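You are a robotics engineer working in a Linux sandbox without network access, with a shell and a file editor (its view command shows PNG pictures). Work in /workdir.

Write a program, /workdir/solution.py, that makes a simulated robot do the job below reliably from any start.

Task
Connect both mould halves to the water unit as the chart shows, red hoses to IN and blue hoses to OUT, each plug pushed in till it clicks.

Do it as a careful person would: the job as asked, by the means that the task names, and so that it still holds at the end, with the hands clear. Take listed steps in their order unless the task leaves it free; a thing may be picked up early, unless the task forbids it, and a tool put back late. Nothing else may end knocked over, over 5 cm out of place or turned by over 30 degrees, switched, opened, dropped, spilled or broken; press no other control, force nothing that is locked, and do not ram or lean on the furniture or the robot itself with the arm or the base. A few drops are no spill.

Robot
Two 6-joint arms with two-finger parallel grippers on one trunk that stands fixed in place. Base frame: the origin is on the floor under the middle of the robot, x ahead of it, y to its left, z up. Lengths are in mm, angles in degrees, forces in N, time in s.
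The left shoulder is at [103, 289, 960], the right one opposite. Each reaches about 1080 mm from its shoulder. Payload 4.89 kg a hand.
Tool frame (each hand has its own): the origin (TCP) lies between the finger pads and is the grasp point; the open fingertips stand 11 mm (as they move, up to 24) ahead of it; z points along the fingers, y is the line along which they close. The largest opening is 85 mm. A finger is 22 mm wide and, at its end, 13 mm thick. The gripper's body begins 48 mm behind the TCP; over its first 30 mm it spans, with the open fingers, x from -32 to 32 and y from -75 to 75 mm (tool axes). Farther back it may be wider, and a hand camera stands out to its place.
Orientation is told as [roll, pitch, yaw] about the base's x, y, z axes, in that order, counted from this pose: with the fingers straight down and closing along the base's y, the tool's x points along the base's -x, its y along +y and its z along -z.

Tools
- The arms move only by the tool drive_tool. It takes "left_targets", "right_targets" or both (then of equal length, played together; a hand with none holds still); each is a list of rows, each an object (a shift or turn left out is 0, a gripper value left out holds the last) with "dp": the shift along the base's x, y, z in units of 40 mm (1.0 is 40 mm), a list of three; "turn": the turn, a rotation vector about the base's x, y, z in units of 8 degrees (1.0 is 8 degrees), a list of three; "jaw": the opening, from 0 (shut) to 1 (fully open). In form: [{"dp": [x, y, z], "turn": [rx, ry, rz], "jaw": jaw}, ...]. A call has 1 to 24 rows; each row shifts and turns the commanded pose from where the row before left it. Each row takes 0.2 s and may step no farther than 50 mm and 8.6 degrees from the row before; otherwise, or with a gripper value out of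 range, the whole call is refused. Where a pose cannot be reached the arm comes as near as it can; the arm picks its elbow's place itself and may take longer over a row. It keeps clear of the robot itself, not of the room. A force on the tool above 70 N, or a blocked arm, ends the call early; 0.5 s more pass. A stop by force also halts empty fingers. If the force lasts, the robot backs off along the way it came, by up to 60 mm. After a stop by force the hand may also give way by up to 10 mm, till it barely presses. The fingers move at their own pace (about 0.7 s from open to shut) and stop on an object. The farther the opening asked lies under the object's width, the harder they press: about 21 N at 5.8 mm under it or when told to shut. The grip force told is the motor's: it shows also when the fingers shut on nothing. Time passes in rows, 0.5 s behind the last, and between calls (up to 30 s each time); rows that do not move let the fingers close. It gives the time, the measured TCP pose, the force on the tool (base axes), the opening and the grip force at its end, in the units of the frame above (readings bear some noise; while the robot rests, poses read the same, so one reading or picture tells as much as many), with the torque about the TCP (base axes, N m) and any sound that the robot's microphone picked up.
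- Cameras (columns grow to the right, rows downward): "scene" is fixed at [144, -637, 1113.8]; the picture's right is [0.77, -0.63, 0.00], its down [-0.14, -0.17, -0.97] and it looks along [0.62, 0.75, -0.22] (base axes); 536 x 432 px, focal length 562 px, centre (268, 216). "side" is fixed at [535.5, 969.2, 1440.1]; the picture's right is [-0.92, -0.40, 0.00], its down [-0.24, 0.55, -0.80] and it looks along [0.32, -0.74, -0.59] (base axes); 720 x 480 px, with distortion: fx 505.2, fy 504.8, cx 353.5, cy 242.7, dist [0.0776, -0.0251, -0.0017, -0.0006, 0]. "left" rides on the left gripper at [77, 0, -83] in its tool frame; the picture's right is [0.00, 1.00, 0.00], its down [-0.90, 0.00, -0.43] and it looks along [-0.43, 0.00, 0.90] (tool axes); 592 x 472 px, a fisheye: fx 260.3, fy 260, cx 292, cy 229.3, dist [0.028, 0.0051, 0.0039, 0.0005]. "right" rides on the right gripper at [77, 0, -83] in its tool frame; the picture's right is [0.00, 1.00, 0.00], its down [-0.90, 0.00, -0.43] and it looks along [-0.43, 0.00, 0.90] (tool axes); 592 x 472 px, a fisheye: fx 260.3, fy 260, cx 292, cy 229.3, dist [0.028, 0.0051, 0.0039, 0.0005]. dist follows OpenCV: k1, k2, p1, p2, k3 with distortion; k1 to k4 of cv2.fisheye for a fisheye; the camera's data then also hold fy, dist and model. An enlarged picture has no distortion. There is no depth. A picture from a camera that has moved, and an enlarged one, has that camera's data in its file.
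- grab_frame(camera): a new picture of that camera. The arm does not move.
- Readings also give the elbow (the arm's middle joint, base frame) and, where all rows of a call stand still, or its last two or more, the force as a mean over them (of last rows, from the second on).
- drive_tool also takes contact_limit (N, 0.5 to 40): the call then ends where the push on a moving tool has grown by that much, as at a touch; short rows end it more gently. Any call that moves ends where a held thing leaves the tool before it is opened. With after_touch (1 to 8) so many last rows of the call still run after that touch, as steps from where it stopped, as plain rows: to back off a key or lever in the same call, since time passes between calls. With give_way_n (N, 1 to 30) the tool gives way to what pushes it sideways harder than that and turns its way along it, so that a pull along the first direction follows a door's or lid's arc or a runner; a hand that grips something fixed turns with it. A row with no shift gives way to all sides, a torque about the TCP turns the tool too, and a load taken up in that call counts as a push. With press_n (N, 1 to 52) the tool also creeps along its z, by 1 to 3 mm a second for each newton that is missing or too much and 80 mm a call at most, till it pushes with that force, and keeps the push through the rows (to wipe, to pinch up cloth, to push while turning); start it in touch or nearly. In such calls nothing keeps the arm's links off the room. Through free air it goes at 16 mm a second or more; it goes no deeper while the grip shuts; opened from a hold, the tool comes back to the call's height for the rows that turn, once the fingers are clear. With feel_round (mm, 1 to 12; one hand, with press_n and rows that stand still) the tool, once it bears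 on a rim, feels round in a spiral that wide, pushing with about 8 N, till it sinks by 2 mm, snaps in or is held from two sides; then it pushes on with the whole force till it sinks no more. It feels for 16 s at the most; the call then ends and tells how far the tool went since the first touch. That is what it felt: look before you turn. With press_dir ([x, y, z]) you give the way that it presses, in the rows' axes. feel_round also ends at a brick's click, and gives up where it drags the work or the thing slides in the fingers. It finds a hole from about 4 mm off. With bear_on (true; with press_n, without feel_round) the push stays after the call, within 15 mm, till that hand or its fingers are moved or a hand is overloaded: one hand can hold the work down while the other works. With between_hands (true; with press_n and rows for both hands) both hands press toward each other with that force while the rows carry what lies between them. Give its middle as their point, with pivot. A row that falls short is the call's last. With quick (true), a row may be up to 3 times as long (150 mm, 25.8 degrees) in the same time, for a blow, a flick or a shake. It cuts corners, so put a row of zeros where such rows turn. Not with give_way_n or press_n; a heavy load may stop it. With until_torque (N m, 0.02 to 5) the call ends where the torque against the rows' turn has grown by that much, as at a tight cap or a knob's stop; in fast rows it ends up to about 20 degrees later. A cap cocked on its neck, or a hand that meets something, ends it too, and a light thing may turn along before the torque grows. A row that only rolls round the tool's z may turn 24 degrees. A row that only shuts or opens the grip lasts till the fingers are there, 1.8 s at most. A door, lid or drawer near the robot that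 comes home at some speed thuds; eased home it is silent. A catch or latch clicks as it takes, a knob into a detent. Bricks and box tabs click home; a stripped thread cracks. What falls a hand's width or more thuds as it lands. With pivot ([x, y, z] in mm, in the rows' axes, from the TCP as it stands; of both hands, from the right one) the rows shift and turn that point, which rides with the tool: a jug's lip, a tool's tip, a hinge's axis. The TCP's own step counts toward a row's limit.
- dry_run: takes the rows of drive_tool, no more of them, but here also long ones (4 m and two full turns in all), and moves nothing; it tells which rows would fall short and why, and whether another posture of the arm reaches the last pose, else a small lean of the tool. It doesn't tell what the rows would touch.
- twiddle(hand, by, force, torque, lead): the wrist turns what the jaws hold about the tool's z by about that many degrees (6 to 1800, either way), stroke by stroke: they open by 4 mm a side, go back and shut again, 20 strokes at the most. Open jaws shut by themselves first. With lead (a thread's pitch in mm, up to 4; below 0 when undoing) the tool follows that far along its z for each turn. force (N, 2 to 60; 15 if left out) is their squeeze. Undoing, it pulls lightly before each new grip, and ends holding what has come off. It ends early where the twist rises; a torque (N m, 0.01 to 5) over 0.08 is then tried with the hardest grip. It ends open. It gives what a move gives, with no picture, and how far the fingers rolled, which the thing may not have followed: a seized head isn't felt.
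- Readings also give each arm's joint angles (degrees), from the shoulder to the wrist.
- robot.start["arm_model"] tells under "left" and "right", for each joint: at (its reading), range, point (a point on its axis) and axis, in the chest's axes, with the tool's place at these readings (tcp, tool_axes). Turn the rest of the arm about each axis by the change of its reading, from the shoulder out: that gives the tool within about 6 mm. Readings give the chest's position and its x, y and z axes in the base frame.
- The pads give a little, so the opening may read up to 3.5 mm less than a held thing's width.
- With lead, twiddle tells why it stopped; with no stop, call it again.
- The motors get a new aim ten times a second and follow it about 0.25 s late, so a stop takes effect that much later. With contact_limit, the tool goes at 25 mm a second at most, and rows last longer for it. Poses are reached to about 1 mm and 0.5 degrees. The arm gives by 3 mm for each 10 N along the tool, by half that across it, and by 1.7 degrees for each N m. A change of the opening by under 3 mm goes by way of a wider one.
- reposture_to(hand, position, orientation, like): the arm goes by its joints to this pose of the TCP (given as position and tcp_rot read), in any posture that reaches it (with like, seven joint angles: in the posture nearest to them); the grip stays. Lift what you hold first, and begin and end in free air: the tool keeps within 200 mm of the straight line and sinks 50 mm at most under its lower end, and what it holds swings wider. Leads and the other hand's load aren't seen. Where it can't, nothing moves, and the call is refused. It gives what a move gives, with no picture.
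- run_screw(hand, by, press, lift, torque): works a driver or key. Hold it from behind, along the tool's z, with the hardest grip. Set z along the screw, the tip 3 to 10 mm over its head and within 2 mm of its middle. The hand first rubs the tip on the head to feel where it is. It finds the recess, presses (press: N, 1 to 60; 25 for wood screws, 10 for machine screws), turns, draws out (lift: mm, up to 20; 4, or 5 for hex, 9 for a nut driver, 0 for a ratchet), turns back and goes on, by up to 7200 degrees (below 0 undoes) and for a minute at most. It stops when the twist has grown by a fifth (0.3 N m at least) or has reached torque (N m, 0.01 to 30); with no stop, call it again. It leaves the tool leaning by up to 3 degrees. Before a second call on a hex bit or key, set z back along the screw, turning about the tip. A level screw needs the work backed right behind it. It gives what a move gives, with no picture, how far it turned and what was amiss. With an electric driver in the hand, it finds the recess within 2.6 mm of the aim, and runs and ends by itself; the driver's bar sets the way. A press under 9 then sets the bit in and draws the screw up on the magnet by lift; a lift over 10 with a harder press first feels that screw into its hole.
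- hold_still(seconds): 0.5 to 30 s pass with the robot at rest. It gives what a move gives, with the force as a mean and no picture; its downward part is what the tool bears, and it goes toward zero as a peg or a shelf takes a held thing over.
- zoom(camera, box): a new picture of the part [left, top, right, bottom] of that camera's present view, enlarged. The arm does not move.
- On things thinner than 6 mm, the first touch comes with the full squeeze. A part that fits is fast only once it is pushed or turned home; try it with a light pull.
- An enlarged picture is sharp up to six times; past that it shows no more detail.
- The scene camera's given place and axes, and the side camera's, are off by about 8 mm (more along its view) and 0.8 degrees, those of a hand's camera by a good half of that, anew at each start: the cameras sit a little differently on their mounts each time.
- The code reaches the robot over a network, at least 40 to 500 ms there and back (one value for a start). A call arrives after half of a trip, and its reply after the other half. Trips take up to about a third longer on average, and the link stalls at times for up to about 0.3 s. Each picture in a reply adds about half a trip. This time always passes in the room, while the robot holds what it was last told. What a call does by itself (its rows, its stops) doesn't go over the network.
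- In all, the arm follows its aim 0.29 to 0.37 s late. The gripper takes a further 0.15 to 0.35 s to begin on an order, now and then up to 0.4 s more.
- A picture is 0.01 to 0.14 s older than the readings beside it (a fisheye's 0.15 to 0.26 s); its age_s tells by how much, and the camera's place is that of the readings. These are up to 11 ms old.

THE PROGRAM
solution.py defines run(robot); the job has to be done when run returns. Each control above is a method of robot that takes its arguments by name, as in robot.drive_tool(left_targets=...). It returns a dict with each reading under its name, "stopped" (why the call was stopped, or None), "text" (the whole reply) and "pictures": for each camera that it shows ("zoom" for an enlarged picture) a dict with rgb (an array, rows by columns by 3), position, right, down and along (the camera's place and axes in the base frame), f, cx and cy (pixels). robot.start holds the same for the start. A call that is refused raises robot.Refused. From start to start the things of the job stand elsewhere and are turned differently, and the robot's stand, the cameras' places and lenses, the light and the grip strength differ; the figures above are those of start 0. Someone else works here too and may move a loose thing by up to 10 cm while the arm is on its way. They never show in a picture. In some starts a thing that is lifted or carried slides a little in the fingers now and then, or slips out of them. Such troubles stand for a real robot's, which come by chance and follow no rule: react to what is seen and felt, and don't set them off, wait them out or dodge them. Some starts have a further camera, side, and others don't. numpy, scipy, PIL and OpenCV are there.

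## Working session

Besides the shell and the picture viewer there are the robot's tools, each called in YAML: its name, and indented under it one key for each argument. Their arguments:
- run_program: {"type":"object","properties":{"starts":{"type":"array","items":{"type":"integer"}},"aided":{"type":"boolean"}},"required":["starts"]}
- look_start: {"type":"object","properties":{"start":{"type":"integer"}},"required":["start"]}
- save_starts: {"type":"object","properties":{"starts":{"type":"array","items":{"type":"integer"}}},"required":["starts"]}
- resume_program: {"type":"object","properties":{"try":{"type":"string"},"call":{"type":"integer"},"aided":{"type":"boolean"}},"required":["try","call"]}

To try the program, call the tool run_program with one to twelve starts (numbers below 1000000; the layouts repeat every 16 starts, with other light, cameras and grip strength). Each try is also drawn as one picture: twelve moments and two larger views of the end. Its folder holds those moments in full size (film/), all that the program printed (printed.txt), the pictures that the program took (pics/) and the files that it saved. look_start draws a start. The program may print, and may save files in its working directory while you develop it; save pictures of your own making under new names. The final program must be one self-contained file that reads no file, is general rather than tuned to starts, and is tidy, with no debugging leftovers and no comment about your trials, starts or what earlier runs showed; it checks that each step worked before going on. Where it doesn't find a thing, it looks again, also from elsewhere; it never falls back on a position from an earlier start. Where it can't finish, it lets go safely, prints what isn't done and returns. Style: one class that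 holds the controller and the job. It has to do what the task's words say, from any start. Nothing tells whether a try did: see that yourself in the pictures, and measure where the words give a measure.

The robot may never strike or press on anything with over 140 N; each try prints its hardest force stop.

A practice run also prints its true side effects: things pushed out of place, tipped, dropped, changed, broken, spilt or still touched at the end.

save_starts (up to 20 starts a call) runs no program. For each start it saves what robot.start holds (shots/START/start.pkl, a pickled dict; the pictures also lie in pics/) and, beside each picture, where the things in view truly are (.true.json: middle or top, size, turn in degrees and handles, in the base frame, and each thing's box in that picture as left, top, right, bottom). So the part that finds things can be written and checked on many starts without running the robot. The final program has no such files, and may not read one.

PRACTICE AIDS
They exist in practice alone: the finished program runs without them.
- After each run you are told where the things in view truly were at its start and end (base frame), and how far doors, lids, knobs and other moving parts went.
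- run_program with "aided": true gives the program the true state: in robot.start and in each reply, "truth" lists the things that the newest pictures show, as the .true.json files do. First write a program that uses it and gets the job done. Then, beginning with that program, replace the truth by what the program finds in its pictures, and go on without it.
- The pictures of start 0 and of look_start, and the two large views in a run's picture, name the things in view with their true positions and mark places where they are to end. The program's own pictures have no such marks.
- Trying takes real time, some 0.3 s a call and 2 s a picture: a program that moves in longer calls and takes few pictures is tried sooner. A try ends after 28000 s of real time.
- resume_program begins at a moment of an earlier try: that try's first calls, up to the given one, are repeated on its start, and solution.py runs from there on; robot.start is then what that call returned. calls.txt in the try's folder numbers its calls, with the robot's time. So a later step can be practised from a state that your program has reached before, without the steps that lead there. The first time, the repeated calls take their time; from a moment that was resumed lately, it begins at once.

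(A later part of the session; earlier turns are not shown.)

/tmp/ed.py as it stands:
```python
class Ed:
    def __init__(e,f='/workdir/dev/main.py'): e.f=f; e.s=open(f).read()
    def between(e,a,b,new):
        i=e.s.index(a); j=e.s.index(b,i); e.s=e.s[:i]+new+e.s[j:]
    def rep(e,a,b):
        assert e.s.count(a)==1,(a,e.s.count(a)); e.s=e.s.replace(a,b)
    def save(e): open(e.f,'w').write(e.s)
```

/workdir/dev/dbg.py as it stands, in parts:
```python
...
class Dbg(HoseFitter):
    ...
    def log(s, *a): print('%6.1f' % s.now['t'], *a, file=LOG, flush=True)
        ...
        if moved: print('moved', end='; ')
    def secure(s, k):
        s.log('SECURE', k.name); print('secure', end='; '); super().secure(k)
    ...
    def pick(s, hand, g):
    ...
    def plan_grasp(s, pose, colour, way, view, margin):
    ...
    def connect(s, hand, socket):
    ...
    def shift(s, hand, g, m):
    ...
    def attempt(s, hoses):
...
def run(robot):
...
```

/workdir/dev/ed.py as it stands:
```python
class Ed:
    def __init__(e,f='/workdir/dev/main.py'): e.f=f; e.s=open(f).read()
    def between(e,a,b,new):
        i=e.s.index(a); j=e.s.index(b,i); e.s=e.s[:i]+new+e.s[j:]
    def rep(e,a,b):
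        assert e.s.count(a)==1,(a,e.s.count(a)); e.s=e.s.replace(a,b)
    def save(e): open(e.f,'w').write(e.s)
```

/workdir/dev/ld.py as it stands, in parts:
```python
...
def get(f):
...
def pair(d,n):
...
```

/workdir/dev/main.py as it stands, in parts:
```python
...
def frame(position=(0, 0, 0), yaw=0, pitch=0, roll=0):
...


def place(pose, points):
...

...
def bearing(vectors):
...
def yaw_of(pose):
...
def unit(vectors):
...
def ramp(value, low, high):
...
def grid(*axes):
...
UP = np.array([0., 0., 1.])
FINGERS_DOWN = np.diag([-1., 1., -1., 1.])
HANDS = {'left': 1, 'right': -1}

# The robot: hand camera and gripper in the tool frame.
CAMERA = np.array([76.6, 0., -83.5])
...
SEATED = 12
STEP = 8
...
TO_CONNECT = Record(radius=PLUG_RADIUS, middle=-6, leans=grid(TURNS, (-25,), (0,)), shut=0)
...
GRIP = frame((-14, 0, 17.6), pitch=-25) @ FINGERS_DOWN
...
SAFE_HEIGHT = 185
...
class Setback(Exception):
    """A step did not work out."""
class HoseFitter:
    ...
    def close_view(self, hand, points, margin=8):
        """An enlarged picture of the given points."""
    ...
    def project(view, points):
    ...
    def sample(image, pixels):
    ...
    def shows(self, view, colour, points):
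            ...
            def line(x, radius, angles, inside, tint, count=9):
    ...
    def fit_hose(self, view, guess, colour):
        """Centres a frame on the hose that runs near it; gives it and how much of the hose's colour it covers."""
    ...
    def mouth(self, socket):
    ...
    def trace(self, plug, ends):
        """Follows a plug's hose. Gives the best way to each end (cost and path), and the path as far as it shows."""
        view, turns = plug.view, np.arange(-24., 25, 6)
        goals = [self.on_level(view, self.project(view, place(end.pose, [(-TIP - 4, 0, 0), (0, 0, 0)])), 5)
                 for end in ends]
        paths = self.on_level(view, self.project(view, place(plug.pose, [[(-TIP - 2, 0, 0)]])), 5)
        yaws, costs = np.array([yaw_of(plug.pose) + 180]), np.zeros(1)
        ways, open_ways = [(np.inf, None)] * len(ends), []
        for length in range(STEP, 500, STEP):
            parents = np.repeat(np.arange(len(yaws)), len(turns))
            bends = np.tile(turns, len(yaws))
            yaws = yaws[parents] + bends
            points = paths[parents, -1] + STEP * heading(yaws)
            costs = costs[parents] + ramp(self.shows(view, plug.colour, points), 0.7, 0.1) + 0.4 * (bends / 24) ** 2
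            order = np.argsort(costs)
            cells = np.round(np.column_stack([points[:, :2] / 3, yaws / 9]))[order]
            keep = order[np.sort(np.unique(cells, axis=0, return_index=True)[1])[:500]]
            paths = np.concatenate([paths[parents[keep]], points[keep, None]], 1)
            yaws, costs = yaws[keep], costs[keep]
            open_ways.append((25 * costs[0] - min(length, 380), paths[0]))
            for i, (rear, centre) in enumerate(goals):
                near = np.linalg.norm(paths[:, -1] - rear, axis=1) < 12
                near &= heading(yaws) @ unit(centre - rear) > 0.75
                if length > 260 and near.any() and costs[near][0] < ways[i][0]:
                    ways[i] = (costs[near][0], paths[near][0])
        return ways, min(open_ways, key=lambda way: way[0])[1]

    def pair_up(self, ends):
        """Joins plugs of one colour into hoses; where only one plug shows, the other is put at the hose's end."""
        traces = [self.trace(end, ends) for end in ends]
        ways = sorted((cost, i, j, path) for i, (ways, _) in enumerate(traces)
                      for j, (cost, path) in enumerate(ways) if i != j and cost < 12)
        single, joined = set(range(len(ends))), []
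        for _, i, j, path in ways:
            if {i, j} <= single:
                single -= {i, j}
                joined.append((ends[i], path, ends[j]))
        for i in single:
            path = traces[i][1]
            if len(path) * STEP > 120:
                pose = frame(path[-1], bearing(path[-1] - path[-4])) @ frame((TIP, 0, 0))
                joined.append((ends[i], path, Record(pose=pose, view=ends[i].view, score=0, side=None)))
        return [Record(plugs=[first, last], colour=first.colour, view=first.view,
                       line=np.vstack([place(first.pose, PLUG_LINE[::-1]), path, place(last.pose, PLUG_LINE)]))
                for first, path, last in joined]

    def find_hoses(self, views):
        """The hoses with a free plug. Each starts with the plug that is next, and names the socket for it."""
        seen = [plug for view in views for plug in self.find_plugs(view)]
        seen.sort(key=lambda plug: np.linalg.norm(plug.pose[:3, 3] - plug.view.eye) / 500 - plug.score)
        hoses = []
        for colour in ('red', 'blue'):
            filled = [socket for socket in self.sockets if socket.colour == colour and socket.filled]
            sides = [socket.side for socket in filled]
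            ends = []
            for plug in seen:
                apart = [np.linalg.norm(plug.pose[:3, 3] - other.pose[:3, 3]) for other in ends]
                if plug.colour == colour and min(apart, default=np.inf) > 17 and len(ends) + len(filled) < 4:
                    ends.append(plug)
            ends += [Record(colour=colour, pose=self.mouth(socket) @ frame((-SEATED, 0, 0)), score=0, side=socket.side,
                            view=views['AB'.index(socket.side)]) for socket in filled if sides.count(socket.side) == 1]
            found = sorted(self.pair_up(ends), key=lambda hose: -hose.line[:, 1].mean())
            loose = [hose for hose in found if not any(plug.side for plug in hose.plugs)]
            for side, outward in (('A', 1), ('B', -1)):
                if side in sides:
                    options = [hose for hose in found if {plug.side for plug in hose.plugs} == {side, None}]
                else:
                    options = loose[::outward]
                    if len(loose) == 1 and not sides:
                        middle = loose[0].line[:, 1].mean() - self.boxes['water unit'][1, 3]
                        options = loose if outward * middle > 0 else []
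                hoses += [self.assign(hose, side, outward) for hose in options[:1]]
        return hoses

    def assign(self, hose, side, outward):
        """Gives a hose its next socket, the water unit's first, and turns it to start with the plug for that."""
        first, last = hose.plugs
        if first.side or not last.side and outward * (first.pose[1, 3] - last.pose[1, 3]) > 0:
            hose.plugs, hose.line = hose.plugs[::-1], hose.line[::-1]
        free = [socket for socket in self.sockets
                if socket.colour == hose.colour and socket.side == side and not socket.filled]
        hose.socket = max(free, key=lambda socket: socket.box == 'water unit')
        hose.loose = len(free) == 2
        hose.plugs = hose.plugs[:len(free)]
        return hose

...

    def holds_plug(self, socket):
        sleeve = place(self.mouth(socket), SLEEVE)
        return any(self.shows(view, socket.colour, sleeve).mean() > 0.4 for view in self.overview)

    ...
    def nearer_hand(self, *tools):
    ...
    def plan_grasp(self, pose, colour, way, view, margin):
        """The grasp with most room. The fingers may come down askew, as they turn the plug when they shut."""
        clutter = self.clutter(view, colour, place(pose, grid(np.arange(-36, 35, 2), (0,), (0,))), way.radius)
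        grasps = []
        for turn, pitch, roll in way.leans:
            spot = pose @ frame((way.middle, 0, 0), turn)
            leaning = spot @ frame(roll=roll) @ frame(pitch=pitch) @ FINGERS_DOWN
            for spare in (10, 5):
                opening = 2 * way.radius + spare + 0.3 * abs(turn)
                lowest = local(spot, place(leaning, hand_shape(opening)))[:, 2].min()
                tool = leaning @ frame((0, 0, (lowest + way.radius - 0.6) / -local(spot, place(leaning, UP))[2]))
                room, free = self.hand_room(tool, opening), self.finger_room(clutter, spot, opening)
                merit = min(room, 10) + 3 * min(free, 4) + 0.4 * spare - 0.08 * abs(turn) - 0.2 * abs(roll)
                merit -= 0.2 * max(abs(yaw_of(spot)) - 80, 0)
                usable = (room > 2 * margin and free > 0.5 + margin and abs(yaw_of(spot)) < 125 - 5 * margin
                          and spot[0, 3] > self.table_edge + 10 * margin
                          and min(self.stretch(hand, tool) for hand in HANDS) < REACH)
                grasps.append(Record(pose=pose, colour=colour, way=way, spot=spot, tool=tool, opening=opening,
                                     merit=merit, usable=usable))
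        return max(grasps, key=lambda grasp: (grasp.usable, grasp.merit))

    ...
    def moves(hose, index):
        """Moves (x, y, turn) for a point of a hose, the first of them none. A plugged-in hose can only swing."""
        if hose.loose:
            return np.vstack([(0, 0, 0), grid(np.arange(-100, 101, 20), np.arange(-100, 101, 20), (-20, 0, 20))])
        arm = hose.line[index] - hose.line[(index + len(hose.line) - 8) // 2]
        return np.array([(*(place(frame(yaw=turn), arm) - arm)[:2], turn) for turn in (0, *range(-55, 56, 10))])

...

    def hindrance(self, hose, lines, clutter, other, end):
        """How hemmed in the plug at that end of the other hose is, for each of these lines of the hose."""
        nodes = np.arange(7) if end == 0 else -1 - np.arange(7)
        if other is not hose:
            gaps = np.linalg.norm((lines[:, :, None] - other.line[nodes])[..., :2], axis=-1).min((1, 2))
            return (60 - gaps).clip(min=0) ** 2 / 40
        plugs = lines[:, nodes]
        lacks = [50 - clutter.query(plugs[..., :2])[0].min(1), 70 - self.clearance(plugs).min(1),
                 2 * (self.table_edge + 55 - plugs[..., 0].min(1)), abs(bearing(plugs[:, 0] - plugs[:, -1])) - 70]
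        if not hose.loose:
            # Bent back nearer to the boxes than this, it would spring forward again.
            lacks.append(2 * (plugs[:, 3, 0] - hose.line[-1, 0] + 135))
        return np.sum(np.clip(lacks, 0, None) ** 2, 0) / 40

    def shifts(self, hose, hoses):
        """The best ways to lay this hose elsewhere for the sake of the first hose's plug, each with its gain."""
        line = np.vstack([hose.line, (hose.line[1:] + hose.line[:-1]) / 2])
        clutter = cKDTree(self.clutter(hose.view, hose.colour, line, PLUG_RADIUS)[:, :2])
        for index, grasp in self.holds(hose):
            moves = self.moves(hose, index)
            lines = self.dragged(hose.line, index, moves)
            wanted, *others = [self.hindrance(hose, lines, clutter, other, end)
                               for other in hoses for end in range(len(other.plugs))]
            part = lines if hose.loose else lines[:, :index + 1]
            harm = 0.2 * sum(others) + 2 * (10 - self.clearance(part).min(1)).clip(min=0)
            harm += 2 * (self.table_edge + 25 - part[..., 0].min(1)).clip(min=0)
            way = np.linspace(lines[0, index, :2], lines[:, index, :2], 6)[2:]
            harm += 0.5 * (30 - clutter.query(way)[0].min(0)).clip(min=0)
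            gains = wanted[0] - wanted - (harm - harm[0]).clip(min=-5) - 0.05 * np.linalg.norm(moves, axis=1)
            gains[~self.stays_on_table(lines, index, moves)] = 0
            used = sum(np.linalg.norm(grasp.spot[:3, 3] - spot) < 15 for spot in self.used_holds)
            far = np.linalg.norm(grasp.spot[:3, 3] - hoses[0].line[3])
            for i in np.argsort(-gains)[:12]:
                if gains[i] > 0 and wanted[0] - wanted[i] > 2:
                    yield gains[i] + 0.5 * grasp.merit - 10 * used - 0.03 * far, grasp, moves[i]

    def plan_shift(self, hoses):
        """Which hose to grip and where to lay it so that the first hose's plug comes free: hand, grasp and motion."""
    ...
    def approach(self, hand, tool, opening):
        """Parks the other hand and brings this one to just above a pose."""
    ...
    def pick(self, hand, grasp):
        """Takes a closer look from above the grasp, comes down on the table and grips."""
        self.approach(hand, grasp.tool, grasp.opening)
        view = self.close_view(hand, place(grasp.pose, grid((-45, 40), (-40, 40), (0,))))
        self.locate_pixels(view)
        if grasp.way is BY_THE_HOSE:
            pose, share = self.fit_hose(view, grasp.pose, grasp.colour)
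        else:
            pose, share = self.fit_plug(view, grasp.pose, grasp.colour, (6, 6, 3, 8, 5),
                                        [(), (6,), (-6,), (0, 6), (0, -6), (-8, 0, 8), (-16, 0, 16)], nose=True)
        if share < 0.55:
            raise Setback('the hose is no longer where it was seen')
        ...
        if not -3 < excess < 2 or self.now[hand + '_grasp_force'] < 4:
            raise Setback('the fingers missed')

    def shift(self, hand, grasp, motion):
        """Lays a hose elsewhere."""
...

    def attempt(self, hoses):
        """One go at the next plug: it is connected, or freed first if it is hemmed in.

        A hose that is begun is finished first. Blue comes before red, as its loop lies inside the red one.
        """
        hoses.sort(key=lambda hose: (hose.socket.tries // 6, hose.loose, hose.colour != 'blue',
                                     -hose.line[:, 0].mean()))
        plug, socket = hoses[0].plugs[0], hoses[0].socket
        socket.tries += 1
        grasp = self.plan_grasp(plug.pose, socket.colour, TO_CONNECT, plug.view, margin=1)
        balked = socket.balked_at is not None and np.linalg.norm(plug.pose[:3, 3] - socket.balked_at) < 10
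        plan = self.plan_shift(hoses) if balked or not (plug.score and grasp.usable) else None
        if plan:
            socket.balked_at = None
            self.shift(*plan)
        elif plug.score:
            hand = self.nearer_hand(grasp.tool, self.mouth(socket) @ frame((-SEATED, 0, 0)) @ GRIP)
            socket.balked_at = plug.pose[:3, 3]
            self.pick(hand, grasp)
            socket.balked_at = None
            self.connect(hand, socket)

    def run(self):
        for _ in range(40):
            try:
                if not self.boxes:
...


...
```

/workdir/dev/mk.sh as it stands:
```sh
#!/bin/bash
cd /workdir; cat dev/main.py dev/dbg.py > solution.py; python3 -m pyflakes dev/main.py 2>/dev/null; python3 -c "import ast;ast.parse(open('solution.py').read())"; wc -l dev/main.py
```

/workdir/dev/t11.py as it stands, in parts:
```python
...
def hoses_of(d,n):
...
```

View /workdir/pics/t.png

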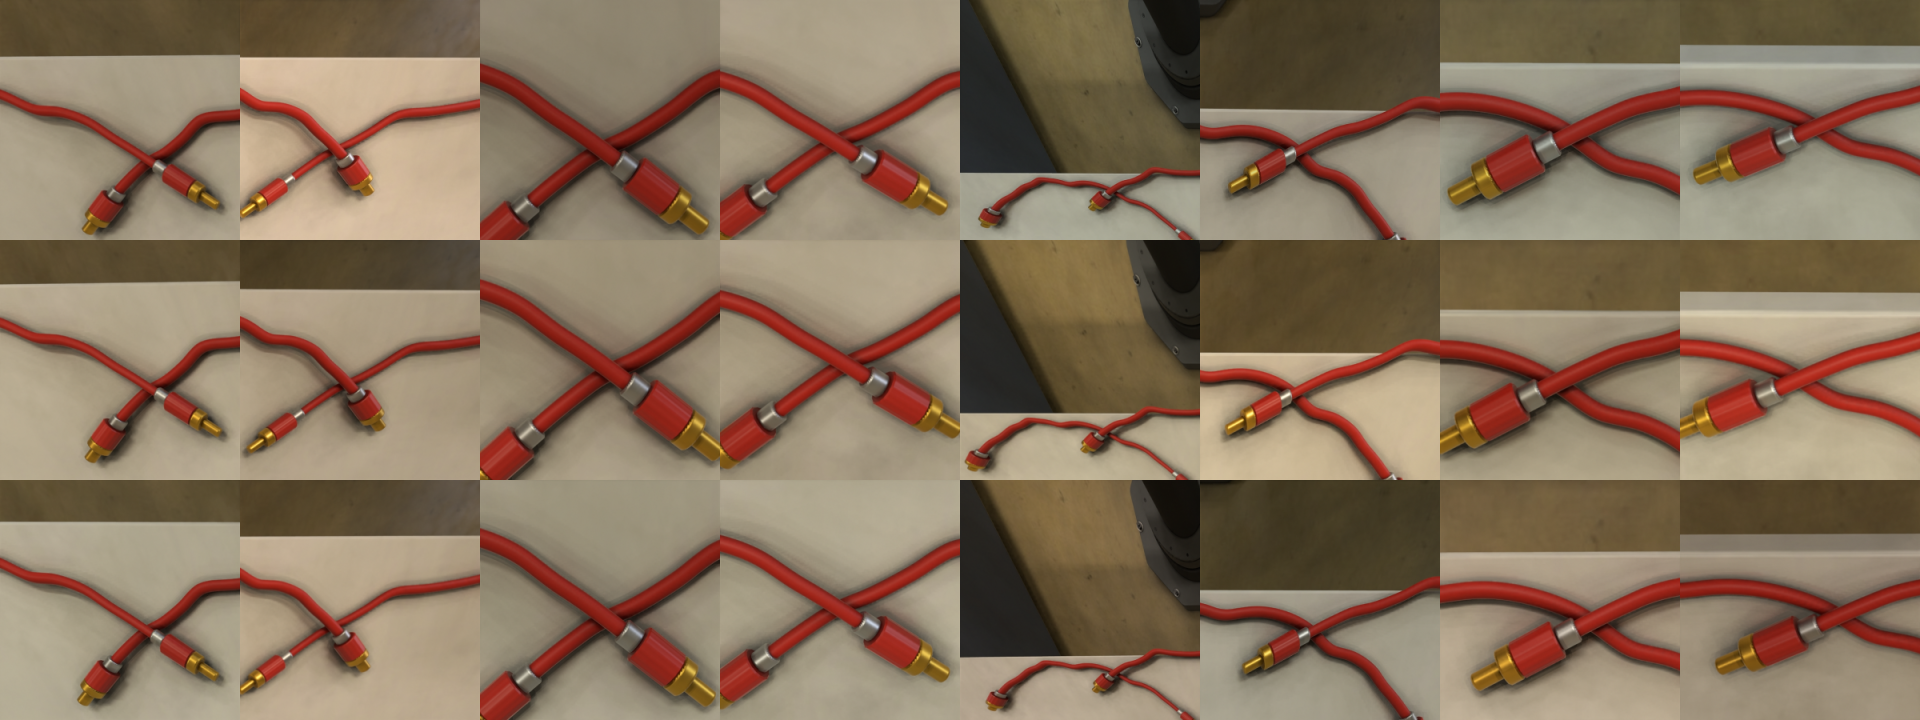

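```bash
cd /workdir/dev; cat > t12.py <<'E'
from t11 import *
def shade(j,view,h,i):
    a=h.line[min(i+2,len(h.line)-1)]-h.line[max(i-2,0)]
    pose,q=j.fit_hose(view,frame(h.line[i],bearing(a)),h.colour)
    band=place(pose,grid(np.arange(-20,21),np.arange(-2,3),(0,)))
    L=j.sample(view.rgb,j.project(view,band)).max(-1).reshape(41,5)
    l=gaussian_filter1d(L.mean(1),1)
    on=j.shows(view,h.colour,band).reshape(41,5).mean(1)>0.3
    l2=gaussian_filter1d(L.max(1),1)
    return l[6:-6].min(),l2[6:-6].min(), np.sort(l[6:-6])[:8].mean()
for s in (71,7,55,79,15,63):
    d='021_start%d'%s
    j,views,hoses=hoses_of(d,6)
    a,b=hoses[:2]; D=np.linalg.norm((a.line[:,None]-b.line[None])[...,:2],axis=-1); i,k=np.unravel_index(D.argmin(),D.shape)
    o=[]
    for n in (7,8,9,10):
        _,v,_=get('../runs/%s/v%03d.pkl'%(d,n))
        o.append(np.round(np.array(shade(j,v,a,i))/shade(j,v,b,k),2).tolist())
    print(s,a.socket.name,b.socket.name,o)
E
python3 t12.py
```

```text
71 SUPPLY A SUPPLY B [[0.7699999809265137, 0.7900000214576721, 0.7599999904632568], [0.4699999988079071, 0.5, 0.6200000047683716], [0.6399999856948853, 0.7200000286102295, 0.7099999785423279], [0.7699999809265137, 0.7799999713897705, 0.7799999713897705]]
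7 SUPPLY A SUPPLY B [[2.190000057220459, 1.7599999904632568, 1.3600000143051147], [0.4399999976158142, 0.5099999904632568, 0.6200000047683716], [0.6700000166893005, 0.75, 0.7400000095367432], [0.8299999833106995, 0.8399999737739563, 0.7900000214576721]]
55 SUPPLY A SUPPLY B [[2.0799999237060547, 1.8799999952316284, 1.340000033378601], [0.5799999833106995, 0.6299999952316284, 0.6499999761581421], [0.6899999976158142, 0.7900000214576721, 0.7300000190734863], [0.8899999856948853, 0.8500000238418579, 0.7900000214576721]]
79 SUPPLY A SUPPLY B [[2.4000000953674316, 1.9199999570846558, 1.8600000143051147], [0.9399999976158142, 0.9399999976158142, 1.1100000143051147], [0.7900000214576721, 0.7400000095367432, 0.7900000214576721], [0.6800000071525574, 0.7400000095367432, 0.699999988079071]]
15 SUPPLY A SUPPLY B [[2.8299999237060547, 2.2699999809265137, 2.0], [0.8199999928474426, 0.8399999737739563, 1.0], [1.9299999475479126, 1.399999976158142, 1.5099999904632568], [1.3799999952316284, 1.25, 1.2999999523162842]]
63 SUPPLY A SUPPLY B [[0.75, 0.7099999785423279, 0.7099999785423279], [1.190000057220459, 1.100000023841858, 1.190000057220459], [0.550000011920929, 0.5899999737739563, 0.6000000238418579], [0.699999988079071, 0.7099999785423279, 0.6499999761581421]]
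```

```bash
cd /workdir/dev; cat > t13.py <<'E'
from t11 import *
ims=[]
for s in (71,7,55,79,15,63):
    d='021_start%d'%s
    j,views,hoses=hoses_of(d,6)
    a,b=hoses[:2]; D=np.linalg.norm((a.line[:,None]-b.line[None])[...,:2],axis=-1); i,k=np.unravel_index(D.argmin(),D.shape)
    _,v,x=get('../runs/%s/v%03d.pkl'%(d,9)); im=x['pic']['rgb'][...,::-1].copy()
    for h,n,c in ((a,i,(0,255,0)),(b,k,(255,0,0))):
        for p in j.project(v,h.line): cv2.circle(im,tuple(np.round(p).astype(int).tolist()),3,c,-1)
        al=h.line[n+2]-h.line[n-2]; pose,q=j.fit_hose(v,frame(h.line[n],bearing(al)),h.colour)
        cv2.polylines(im,[np.round(j.project(v,place(pose,[(-20,0,0),(20,0,0)]))).astype(np.int32)],False,c,2)
    ims.append(cv2.resize(im,(320,320),interpolation=cv2.INTER_AREA))
cv2.imwrite('../pics/t.png',np.hstack(ims))
E
python3 t13.py
```

```text
(no output)
```

View /workdir/pics/t.png

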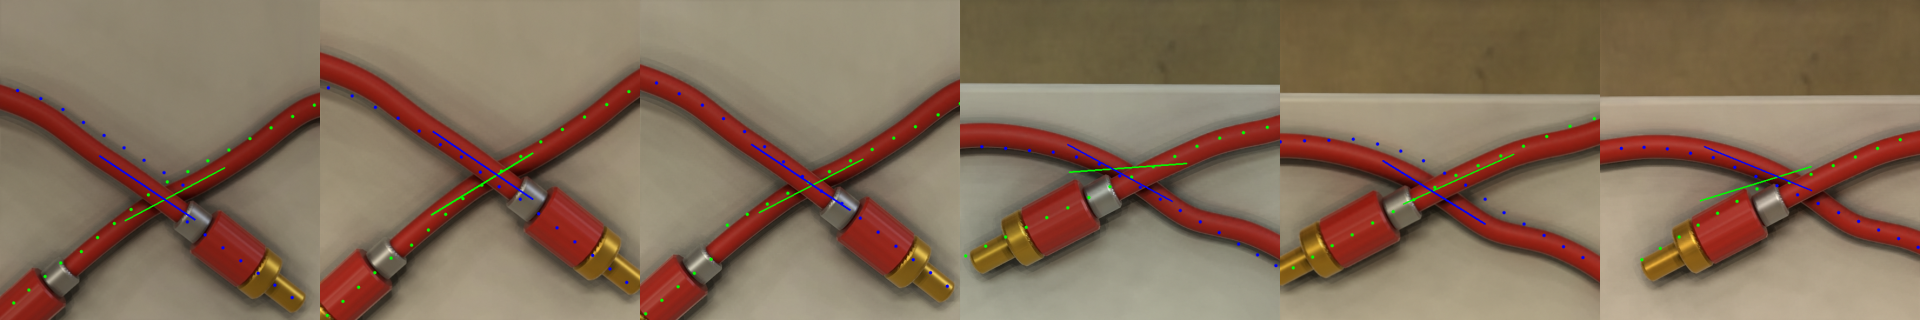

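```bash
cd /workdir/dev; cat > t12.py <<'E'
from t11 import *
def shade(j,view,h,i,n=3):
    a,b=h.line[np.clip([i-n,i+n],8,len(h.line)-9)]
    ends=grid(np.arange(-8,9),np.arange(-8,9))[:,:,None]*unit(np.cross(b-a,UP))+(a,b)
    pts=np.linspace(ends[:,0],ends[:,1],40,axis=1)
    L=j.shows(view,h.colour,pts)*j.sample(view.rgb,j.project(view,pts)).max(-1)
    return gaussian_filter1d(L,1).min(1).max()
for s in (71,7,55,79,15,63):
    d='021_start%d'%s
    j,views,hoses=hoses_of(d,6)
    a,b=hoses[:2]; D=np.linalg.norm((a.line[:,None]-b.line[None])[...,:2],axis=-1); i,k=np.unravel_index(D.argmin(),D.shape)
    o=[]
    for n in (7,8,9,10):
        _,v,_=get('../runs/%s/v%03d.pkl'%(d,n))
        o.append(' '.join('%.2f'%(shade(j,v,a,i,m)/shade(j,v,b,k,m)) for m in (2,3,4)))
    print(s,a.socket.name,b.socket.name,i,k,o)
E
python3 t12.py
```

```text
71 SUPPLY A SUPPLY B 12 8 ['0.70 0.73 0.76', '0.39 0.43 0.48', '0.53 0.60 0.68', '0.71 0.76 0.78']
7 SUPPLY A SUPPLY B 11 8 ['0.68 0.71 0.72', '0.39 0.44 0.47', '0.54 0.59 0.61', '0.72 0.75 0.76']
55 SUPPLY A SUPPLY B 11 8 ['0.67 0.69 0.70', '0.38 0.42 0.45', '0.53 0.61 0.63', '0.71 0.73 0.75']
79 SUPPLY A SUPPLY B 8 22 ['3.13 2.75 2.45', '2.09 1.94 2.94', '1.94 1.82 1.71', '1.42 1.36 1.39']
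15 SUPPLY A SUPPLY B 8 21 ['3.62 3.30 2.94', '2.35 2.25 1.91', '2.34 2.01 1.70', '1.42 1.38 1.35']
63 SUPPLY A SUPPLY B 6 24 ['1.00 3.16 2.87', '0.99 2.26 10.44', '1.15 1.27 2.00', '0.00 1.38 1.60']
```

```bash
cd /workdir/dev; cat > t14.py <<'E'
from t11 import *
class J(HoseFitter):
    def pair_up(s,ends):
        for e in ends:
            ways,_=s.trace(e,ends)
            print(e.colour,np.round(e.pose[:2,3]),e.side,[('%.1f/%d'%(c,8*len(p)) if p is not None else '-') for c,p in ways])
        return super().pair_up(ends)
for a in sys.argv[1:]:
    d,n=a.split(':'); j,views,truth=pair(d,int(n)); j.__class__=J; print(a); j.find_hoses(views)
E
python3 t14.py 020_start71:38 020_start71:44 020_start79:43 020_start79:6 020_start65:6
```

```text
020_start71:38
red [694. 475.] None ['-', '-', '2.8/392']
red [ 718. -184.] None ['-', '-', '1.9/384']
red [851. 168.] A ['2.7/384', '3.0/368', '-']
020_start71:44
red [707. 445.] None ['2.3/368', '2.2/392']
red [688. 483.] None ['2.5/392', '2.4/408']
020_start79:43
red [702. 336.] None ['-', '-', '0.3/384', '-']
red [ 670. -258.] None ['-', '-', '-', '0.4/392']
red [712. -58.] None ['0.4/384', '-', '-', '-']
red [857.  64.] B ['-', '0.4/392', '-', '-']
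020_start79:6
red [706. 388.] None ['-', '-', '0.3/384', '-']
red [ 669. -247.] None ['-', '-', '-', '0.3/384']
red [642. -10.] None ['0.3/384', '-', '-', '-']
red [711. 152.] None ['-', '0.3/384', '-', '-']
blue [ 811. -271.] None ['-', '-', '0.3/320', '-']
blue [804. 155.] None ['-', '-', '-', '0.3/320']
blue [814.  67.] None ['0.4/320', '-', '-', '-']
blue [818. 493.] None ['-', '0.3/320', '-', '-']
020_start65:6
red [741.  49.] None ['-', '-', '-', '0.3/376']
red [673. 504.] None ['-', '-', '0.4/376', '-']
red [679. 109.] None ['-', '7.1/384', '-', '-']
red [ 803. -340.] None ['0.3/376', '-', '-', '-']
blue [ 797. -219.] None ['-', '-', '0.3/320', '-']
blue [805. 209.] None ['-', '-', '-', '0.4/320']
blue [793. 121.] None ['0.3/320', '-', '-', '-']
blue [808. 549.] None ['-', '0.4/320', '-', '-']
```

```bash
cd /workdir/dev; python3 - <<'E'
from ed import Ed
e=Ed()
e.rep("""HANDS = {'left': 1, 'right': -1}
""","""HANDS = {'left': 1, 'right': -1}
OUTWARD = {'A': 1, 'B': -1}
""")
# tracing
e.rep("""        view, turns = plug.view, np.arange(-24., 25, 6)
""","""        view, turns = plug.view, np.arange(-24., 25, 6)
        own, other = (view.masks[colour] for colour in sorted(('red', 'blue'), key=plug.colour.__ne__))
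        astray = ramp(own, 0.7, 0.1) * (1 - 0.5 * other)
""")
e.rep("""        own, other = (view.masks[colour] for colour in sorted(('red', 'blue'), key=plug.colour.__ne__))
        astray = ramp(own, 0.7, 0.1) * (1 - 0.5 * other)
""","""        likeness = 1 - ramp(view.masks[plug.colour], 0.7, 0.1)
        likeness = np.maximum(likeness, 0.5 * np.maximum(view.masks['red'], view.masks['blue']))
""")
e.rep("""        likeness = 1 - ramp(view.masks[plug.colour], 0.7, 0.1)
        likeness = np.maximum(likeness, 0.5 * np.maximum(view.masks['red'], view.masks['blue']))
""","""        hidden = 0.5 * np.maximum(view.masks['red'], view.masks['blue'])
        likeness = np.maximum(ramp(view.masks[plug.colour], 0.1, 0.7), hidden)
""")
e.rep("""            costs = costs[parents] + ramp(self.shows(view, plug.colour, points), 0.7, 0.1) + 0.4 * (bends / 24) ** 2
""","""            costs = costs[parents] + 1 - self.sample(likeness, self.project(view, points)) + (bends / 24) ** 2
""")
e.rep('''        traces = [self.trace(end, ends) for end in ends]
        ways = sorted((cost, i, j, path) for i, (ways, _) in enumerate(traces)
                      for j, (cost, path) in enumerate(ways) if i != j and cost < 12)
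''','''
        def across(seated, free):
            return 6 * ramp(OUTWARD.get(seated.side, 0) * (seated.pose[1, 3] - free.pose[1, 3]), 0, 200)

        traces = [self.trace(end, ends) for end in ends]
        ways = sorted((cost + across(ends[i], ends[j]) + across(ends[j], ends[i]), i, j, path)
                      for i, (ways, _) in enumerate(traces)
                      for j, (cost, path) in enumerate(ways) if i != j and cost < 12)
''')
e.rep("for side, outward in (('A', 1), ('B', -1)):","for side, outward in OUTWARD.items():")
e.rep("self.assign(hose, side, outward) for","self.assign(hose, side) for")
e.rep("def assign(self, hose, side, outward):","def assign(self, hose, side):")
e.rep("not last.side and outward * (first","not last.side and OUTWARD[side] * (first")
# over / under
e.rep('''    def holds_plug(self, socket):
        sleeve =''','''    def lies_under(self, hose, other):
        """Whether the other hose crosses this one on top. Seen from above, the lower one has a dark gap there."""
        gaps = np.linalg.norm((hose.line[4:-4, None] - other.line[4:-4])[..., :2], axis=-1)
        if gaps.min() > STEP:
            return False
        nodes = np.add(np.unravel_index(gaps.argmin(), gaps.shape), 4)
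        above = frame(hose.line[nodes[0]] + (40, 0, SAFE_HEIGHT - 50)) @ FINGERS_DOWN
        hand = self.nearer_hand(above)
        self.approach(hand, above, 85)
        view = self.close_view(hand, hose.line[nodes[0]] + grid((-35, 35), (-35, 35), (0,)))
        lights = []
        for line, node in zip((hose, other), nodes):
            ends = line.line[np.clip(node, 11, len(line.line) - 12) + np.array([-3, 3])]
            ends = ends + grid(np.arange(-8, 9), np.arange(-8, 9))[..., None] * unit(np.cross(ends[1] - ends[0], UP))
            points = np.linspace(ends[:, 0], ends[:, 1], 40, axis=1)
            light = self.shows(view, line.colour, points) * self.sample(view.rgb, self.project(view, points)).max(-1)
            lights.append(gaussian_filter1d(light, 1).min(1).max())
        return lights[0] < 0.9 * lights[1]

    def holds_plug(self, socket):
        sleeve =''')
e.rep("""        lights = []
        for line, node in zip((hose, other), nodes):
            ends = line.line[np.clip(node, 11, len(line.line) - 12) + np.array([-3, 3])]
""","""        lights = []
        for each, node in zip((hose, other), nodes):
            ends = each.line[np.clip(node, 11, len(each.line) - 12) + np.array([-3, 3])]
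""")
e.rep("self.shows(view, line.colour, points)","self.shows(view, each.colour, points)")
# edge grasp
e.rep("""                          and spot[0, 3] > self.table_edge + 10 * margin
""","""                          and spot[0, 3] > self.table_edge - 15
""")
# own side + push penalty
e.rep('''    def hindrance(self, hose, lines, clutter, other, end):''','''    def inward(self, hose, lines):
        """How far these lines of a loose hose lie toward the other mould's side of the bench."""
        return OUTWARD[hose.socket.side] * (self.mouth(hose.socket)[1, 3] - lines[..., 1].mean(-1)) + 110

    def hindrance(self, hose, lines, clutter, other, end):''')
e.rep("""        if not hose.loose:
            # Bent back""","""        if hose.loose:
            lacks.append(0.5 * self.inward(hose, lines))
        else:
            # Bent back""")
e.rep("""            gains = wanted[0] - wanted - (harm""","""            if hose is hoses[0] and index > 4:
                # A hose that is pushed at a hemmed-in plug buckles or goes in deeper.
                harm += 0.4 * (moves[:, :2] @ unit(hose.line[3] - hose.line[index])[:2]).clip(min=0)
            gains = wanted[0] - wanted - (harm""")
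e.save()
E
grep -n "balked\|used_holds" main.py
```

```text
127:                               filled=False, latched=False, tries=0, balked_at=None)
134:        self.used_holds = []
800:            used = sum(np.linalg.norm(grasp.spot[:3, 3] - spot) < 15 for spot in self.used_holds)
973:        self.used_holds.append(grasp.spot[:3, 3])
1083:        balked = socket.balked_at is not None and np.linalg.norm(plug.pose[:3, 3] - socket.balked_at) < 10
1084:        plan = self.plan_shift(hoses) if balked or not (plug.score and grasp.usable) else None
1086:            socket.balked_at = None
1090:            socket.balked_at = plug.pose[:3, 3]
1092:            socket.balked_at = None
```

```bash
cd /workdir/dev; python3 - <<'E'
from ed import Ed
e=Ed()
e.rep("tries=0, balked_at=None)","tries=0)")
e.rep("""        self.used_holds = []
""","""        self.used_holds = []
        self.failed_holds = []
""")
e.rep("""        grasps = []
        for turn, pitch, roll in way.leans:
""","""        failed = margin and any(np.linalg.norm(pose[:3, 3] - spot) < 10 for spot in self.failed_holds[-6:])
        grasps = []
        for turn, pitch, roll in way.leans:
""")
e.rep("""                          and spot[0, 3] > self.table_edge - 15
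""","""                          and spot[0, 3] > self.table_edge - 15 and not failed
""")
e.rep('''comes down on the table and grips."""
''','''comes down on the table and grips."""
        self.failed_holds.append(grasp.pose[:3, 3])
''')
e.rep("""            raise Setback('the fingers missed')
""","""            raise Setback('the fingers missed')
        self.failed_holds.clear()
""")
e.between("    def attempt(self, hoses):","    def run(self):",'''    def attempt(self, hoses):
        """One go at the next plug: it is connected, or first laid better if it is hemmed in or far off its side.

        A hose that is begun is finished first. Blue comes before red, as its loop lies inside the red one.
        Of two hoses that cross, the upper one comes first, as the lower one would carry it along.
        """
        hoses.sort(key=lambda hose: (hose.socket.tries // 6, hose.loose, hose.colour != 'blue',
                                     -hose.line[:, 0].mean()))
        hose = hoses[0]
        if hose.loose:
            hose = next((other for other in hoses[1:] if other.socket.tries < 6 and self.lies_under(hose, other)), hose)
            hoses.sort(key=lambda other: other is not hose)
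        plug, socket = hose.plugs[0], hose.socket
        socket.tries += 1
        grasp = self.plan_grasp(plug.pose, hose.colour, TO_CONNECT, plug.view, margin=1)
        ready = plug.score and grasp.usable and not (hose.loose and self.inward(hose, hose.line) > 80)
        plan = None if ready else self.plan_shift(hoses)
        if plan:
            self.shift(*plan)
        elif plug.score:
            hand = self.nearer_hand(grasp.tool, self.mouth(socket) @ frame((-SEATED, 0, 0)) @ GRIP)
            self.pick(hand, grasp)
            self.connect(hand, socket)

''')
e.save()
E
cat >> dbg.py <<'E'
E
python3 - <<'E'
from ed import Ed
e=Ed('/workdir/dev/dbg.py')
e.rep("    def secure(s, k):","""    def lies_under(s, a, b):
        n = s.n; u = super().lies_under(a, b)
        if s.n > n: s.log(' UNDER', 'v%03d' % s.n, a.socket.name, b.socket.name, u); print('cross', u, end='; ')
        return u
    def secure(s, k):""")
e.save()
E
./mk.sh; rm -f /tmp/h_*.pkl; python3 t14.py 020_start71:38 020_start71:44 020_start79:43 020_start65:6; nproc
cat > t15.py <<'E'
# regression: hose finding on all logged overviews vs the logged jobs
import re,sys,pickle,os
from ld import *
from multiprocessing import Pool
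def one(a):
    d,n,line=a
    try: j,views,truth=pair(d,n)
    except Exception as e: return None
    if views[0].fisheye is None or views[1].fisheye is None: return None
    hoses=j.find_hoses(views); pickle.dump(hoses,open('/tmp/h_%s_%d.pkl'%(d,n),'wb'))
    new={h.socket.name:[[round(x) for x in (*p.pose[:2,3],yaw_of(p.pose),100*p.score)] for p in h.plugs] for h in hoses}
    old={m[0].strip():eval(m[1]) for m in re.findall(r'([A-Z]+ [AB]) (\[\[.*?\]\])',line)}
    same=new.keys()==old.keys() and all(np.abs(np.array(new[k])[:,:2]-np.array(old[k])[:,:2]).max()<6 for k in new)
    return None if same else '%s:%d\n  old %s\n  new %s'%(d,n,old,new)
if __name__=='__main__':
    jobs=[(d,int(n),l) for d in sys.argv[1:] for n,l in re.findall(r'jobs v(\d+)(.*)',open('../runs/%s/log.txt'%d).read())[:16]]
    print(len(jobs))
    for r in Pool().map(one,jobs):
        if r: print(r)
E
time OMP_NUM_THREADS=1 python3 t15.py $(ls ../runs | grep -E "^0(19|20)_")
```

```text
1124 dev/main.py
020_start71:38
red [694. 475.] None ['-', '-', '2.8/392']
red [ 718. -184.] None ['-', '-', '4.0/384']
red [851. 168.] A ['2.7/392', '6.5/376', '-']
020_start71:44
red [707. 445.] None ['6.2/384', '6.0/392']
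red [688. 483.] None ['5.7/392', '6.0/408']
020_start79:43
red [702. 336.] None ['-', '-', '1.1/384', '-']
red [ 670. -258.] None ['-', '-', '-', '1.6/392']
red [712. -58.] None ['1.1/384', '-', '-', '-']
red [857.  64.] B ['-', '1.3/392', '-', '-']
020_start65:6
red [741.  49.] None ['-', '-', '-', '0.9/376']
red [673. 504.] None ['-', '-', '0.9/376', '-']
red [679. 109.] None ['-', '7.9/384', '-', '-']
red [ 803. -340.] None ['1.5/376', '-', '-', '-']
blue [ 797. -219.] None ['-', '-', '0.8/320', '-']
blue [805. 209.] None ['-', '-', '-', '0.7/320']
blue [793. 121.] None ['1.0/320', '-', '-', '-']
blue [808. 549.] None ['-', '0.9/320', '-', '-']
2
280
Still running in the background as job /tmp/bash_jobs.1000/75a315e03d13 (pid 6088).
```

```bash
tail -n +22 /tmp/bash_jobs.1000/75a315e03d13/stdout | cut -c1-250 | head -60; cat /tmp/bash_jobs.1000/75a315e03d13/stderr
```

```text
blue [808. 549.] None ['-', '0.9/320', '-', '-']
2
280
019_start56:35
  old {'SUPPLY A': [[783, 176, -50, 80], [782, 571, 52, 100]], 'SUPPLY B': [[694, 221, 54, 0], [701, -186, -56, 99]]}
  new {'SUPPLY A': [[782, 177, -50, 90], [783, 570, 52, 98]], 'SUPPLY B': [[688, 217, 58, 0], [700, -185, -56, 97]]}
019_start56:48
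  old {'SUPPLY B': [[684, 221, 66, 0], [701, -185, -54, 99]]}
  new {'SUPPLY B': [[690, 222, 58, 0], [700, -185, -56, 98]]}
020_start71:38
  old {'IN A': [[720, -183, -124, 100]], 'SUPPLY B': [[694, 476, 66, 100], [848, 136, -20, 0]]}
  new {'IN A': [[694, 475, 64, 98]], 'SUPPLY B': [[773, 217, 122, 0], [718, -184, -124, 97]]}
020_start71:53
  old {'IN B': [[835, 421, 24, 0]]}
  new {'IN B': [[835, 409, 20, 0]]}
020_start71:64
  old {'IN B': [[831, 416, 24, 0]]}
  new {'IN B': [[616, 65, -134, 0]]}
020_start71:75
  old {'IN B': [[834, 417, 18, 0]]}
  new {'IN B': [[615, 76, -144, 0]]}
020_start71:86
  old {'IN B': [[834, 409, 12, 0]]}
  new {'IN B': [[616, 64, -134, 0]]}
020_start71:97
  old {'IN B': [[829, 414, 20, 0]]}
  new {'IN B': [[618, 63, -132, 0]]}
020_start71:108
  old {'IN B': [[833, 418, 20, 0]]}
  new {'IN B': [[617, 63, -132, 0]]}
020_start71:119
  old {'IN B': [[824, 419, 30, 0]]}
  new {'IN B': [[623, 69, -132, 0]]}
020_start71:130
  old {'IN B': [[832, 419, 24, 0]]}
  new {'IN B': [[837, 404, 18, 0]]}
020_start79:74
  old {'IN A': [[602, 287, 63, 0]]}
  new {'IN A': [[556, 269, 101, 0]]}
020_start79:85
  old {'IN A': [[596, 287, 71, 0]]}
  new {'IN A': [[554, 269, 105, 0]]}

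real	9m27.471s
user	11m20.283s
sys	1m57.343s
```

```bash
cd /workdir/dev; for d in 019_start53 019_start55 019_start56 020_start59 019_start62; do echo -n "$d:"; grep -B1 SHIFT ../runs/$d/log.txt | grep -o "jobs v[0-9]*" | sed 's/jobs v0*//' | paste -sd,; done; python3 t7.py 020_start79:31,47,50,53,63,67 019_start63:34 020_start54:27 019_start49:48 020_start71:30 019_start56:35,48
```

```text
019_start53:16,19,31
019_start55:19,36
019_start56:48
020_start59:35,42
019_start62:33,36
020_start79 31:e599 4/4 SUPPLY B SHIFT 1.9s | 47:e597 2/2 SUPPLY A SHIFT 1.5s | 50:e597 2/2 SUPPLY A SHIFT 1.4s | 53:e599 2/2 SUPPLY A SHIFT 1.3s | 63:e599 2/2 SUPPLY A SHIFT 1.4s | 67:e597 1/1 IN A SHIFT 0.7s
019_start63 34:e600 2/2 SUPPLY A SHIFT 1.8s
020_start54 27:e600 4/4 SUPPLY B SHIFT 3.5s
019_start49 48:e599 4/4 SUPPLY B SHIFT 1.9s
020_start71 30:e600 4/4 SUPPLY A SHIFT 3.7s
019_start56 35:e598 3/4 SUPPLY A SHIFT 1.8s | 48:e598 1/2 SUPPLY B SHIFT 1.3s
```

View /workdir/pics/t.png

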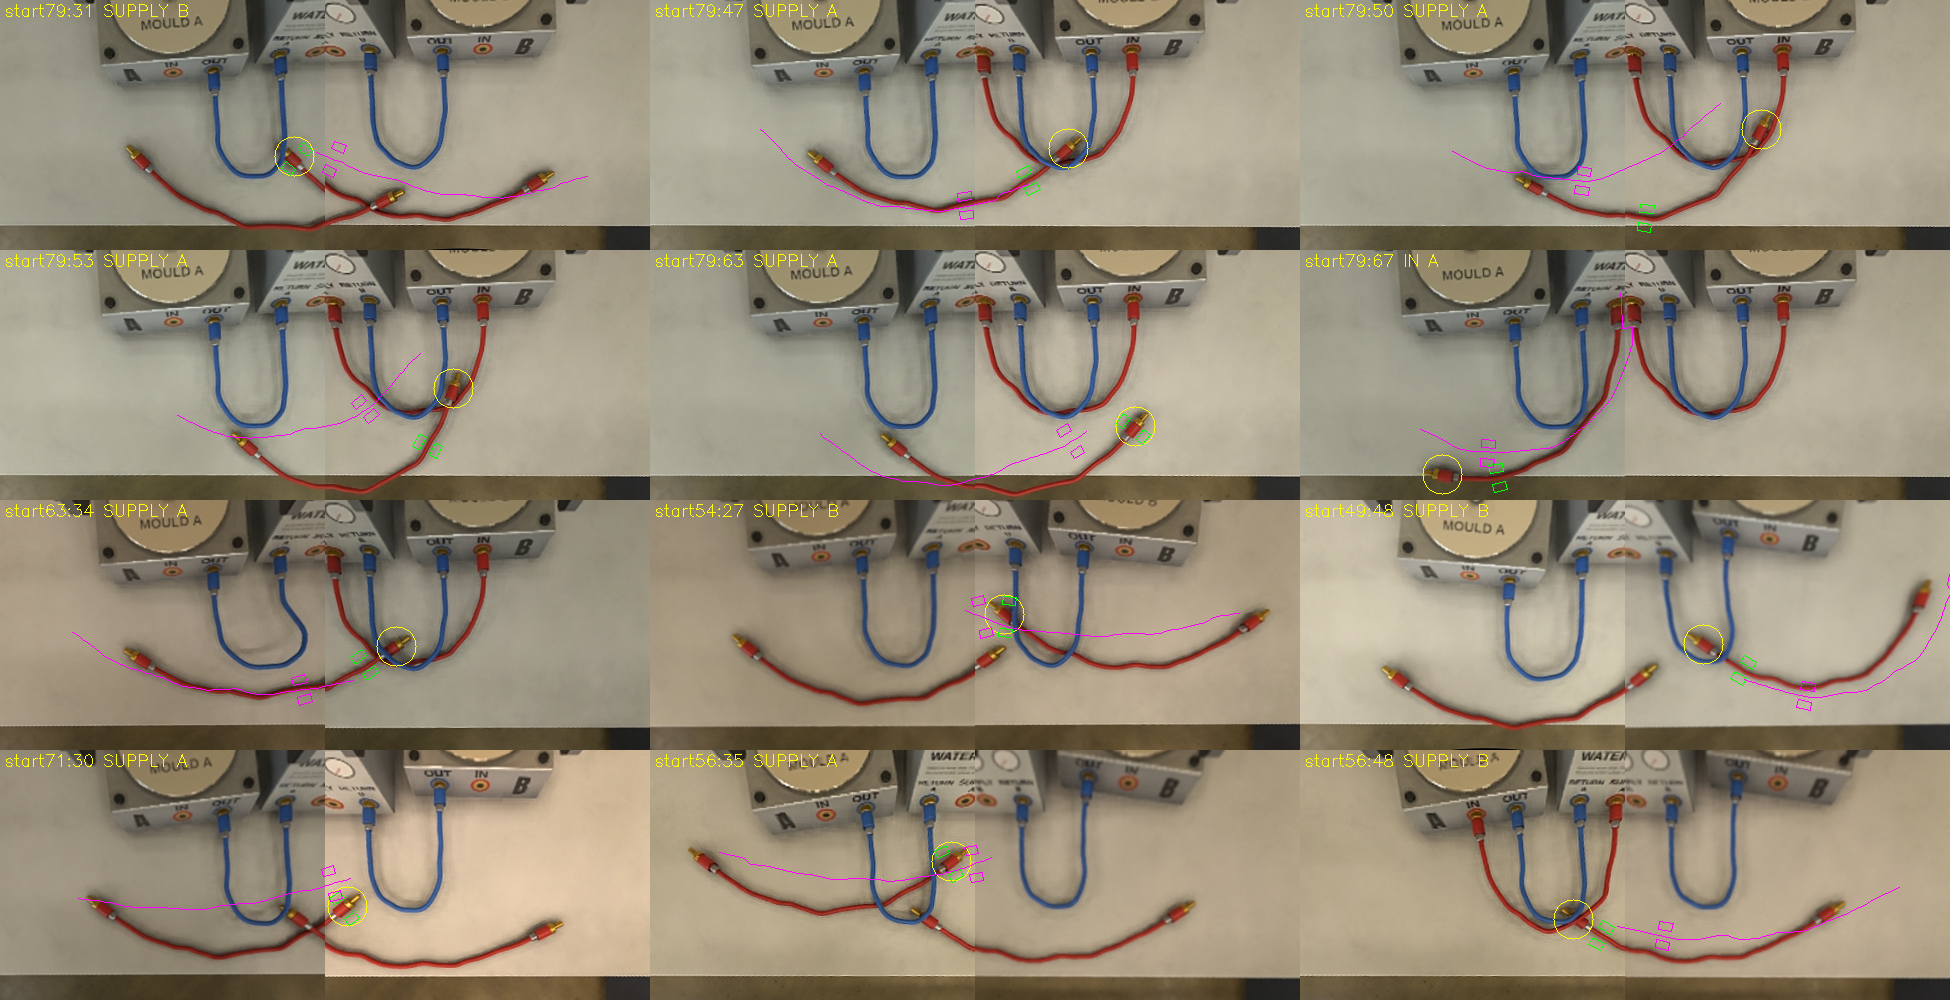

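```bash
cd /workdir/dev; ./mk.sh; cp main.py main_022.py; cat > sum.py <<'E'
import sys,re,glob
for d in sorted(glob.glob('../runs/%s_start*'%sys.argv[1])):
    L=open(d+'/log.txt').read()
    seq=re.findall(r'(SHIFT|connect \w+ \w|UNDER \S+ \w+ \w \w+ \w \w+|SETBACK Setback\(.{16}|SECURE|press_home|heard: pop|heard: thud|left the tool)',L)
    print(d[8:],' '.join(s.replace('connect ','').replace("SETBACK Setback('",'!').replace('SUPPLY ','S').replace('RETURN ','R').replace('OUT ','O').replace('IN ','I') for s in seq))
E
```

```text
1124 dev/main.py
```

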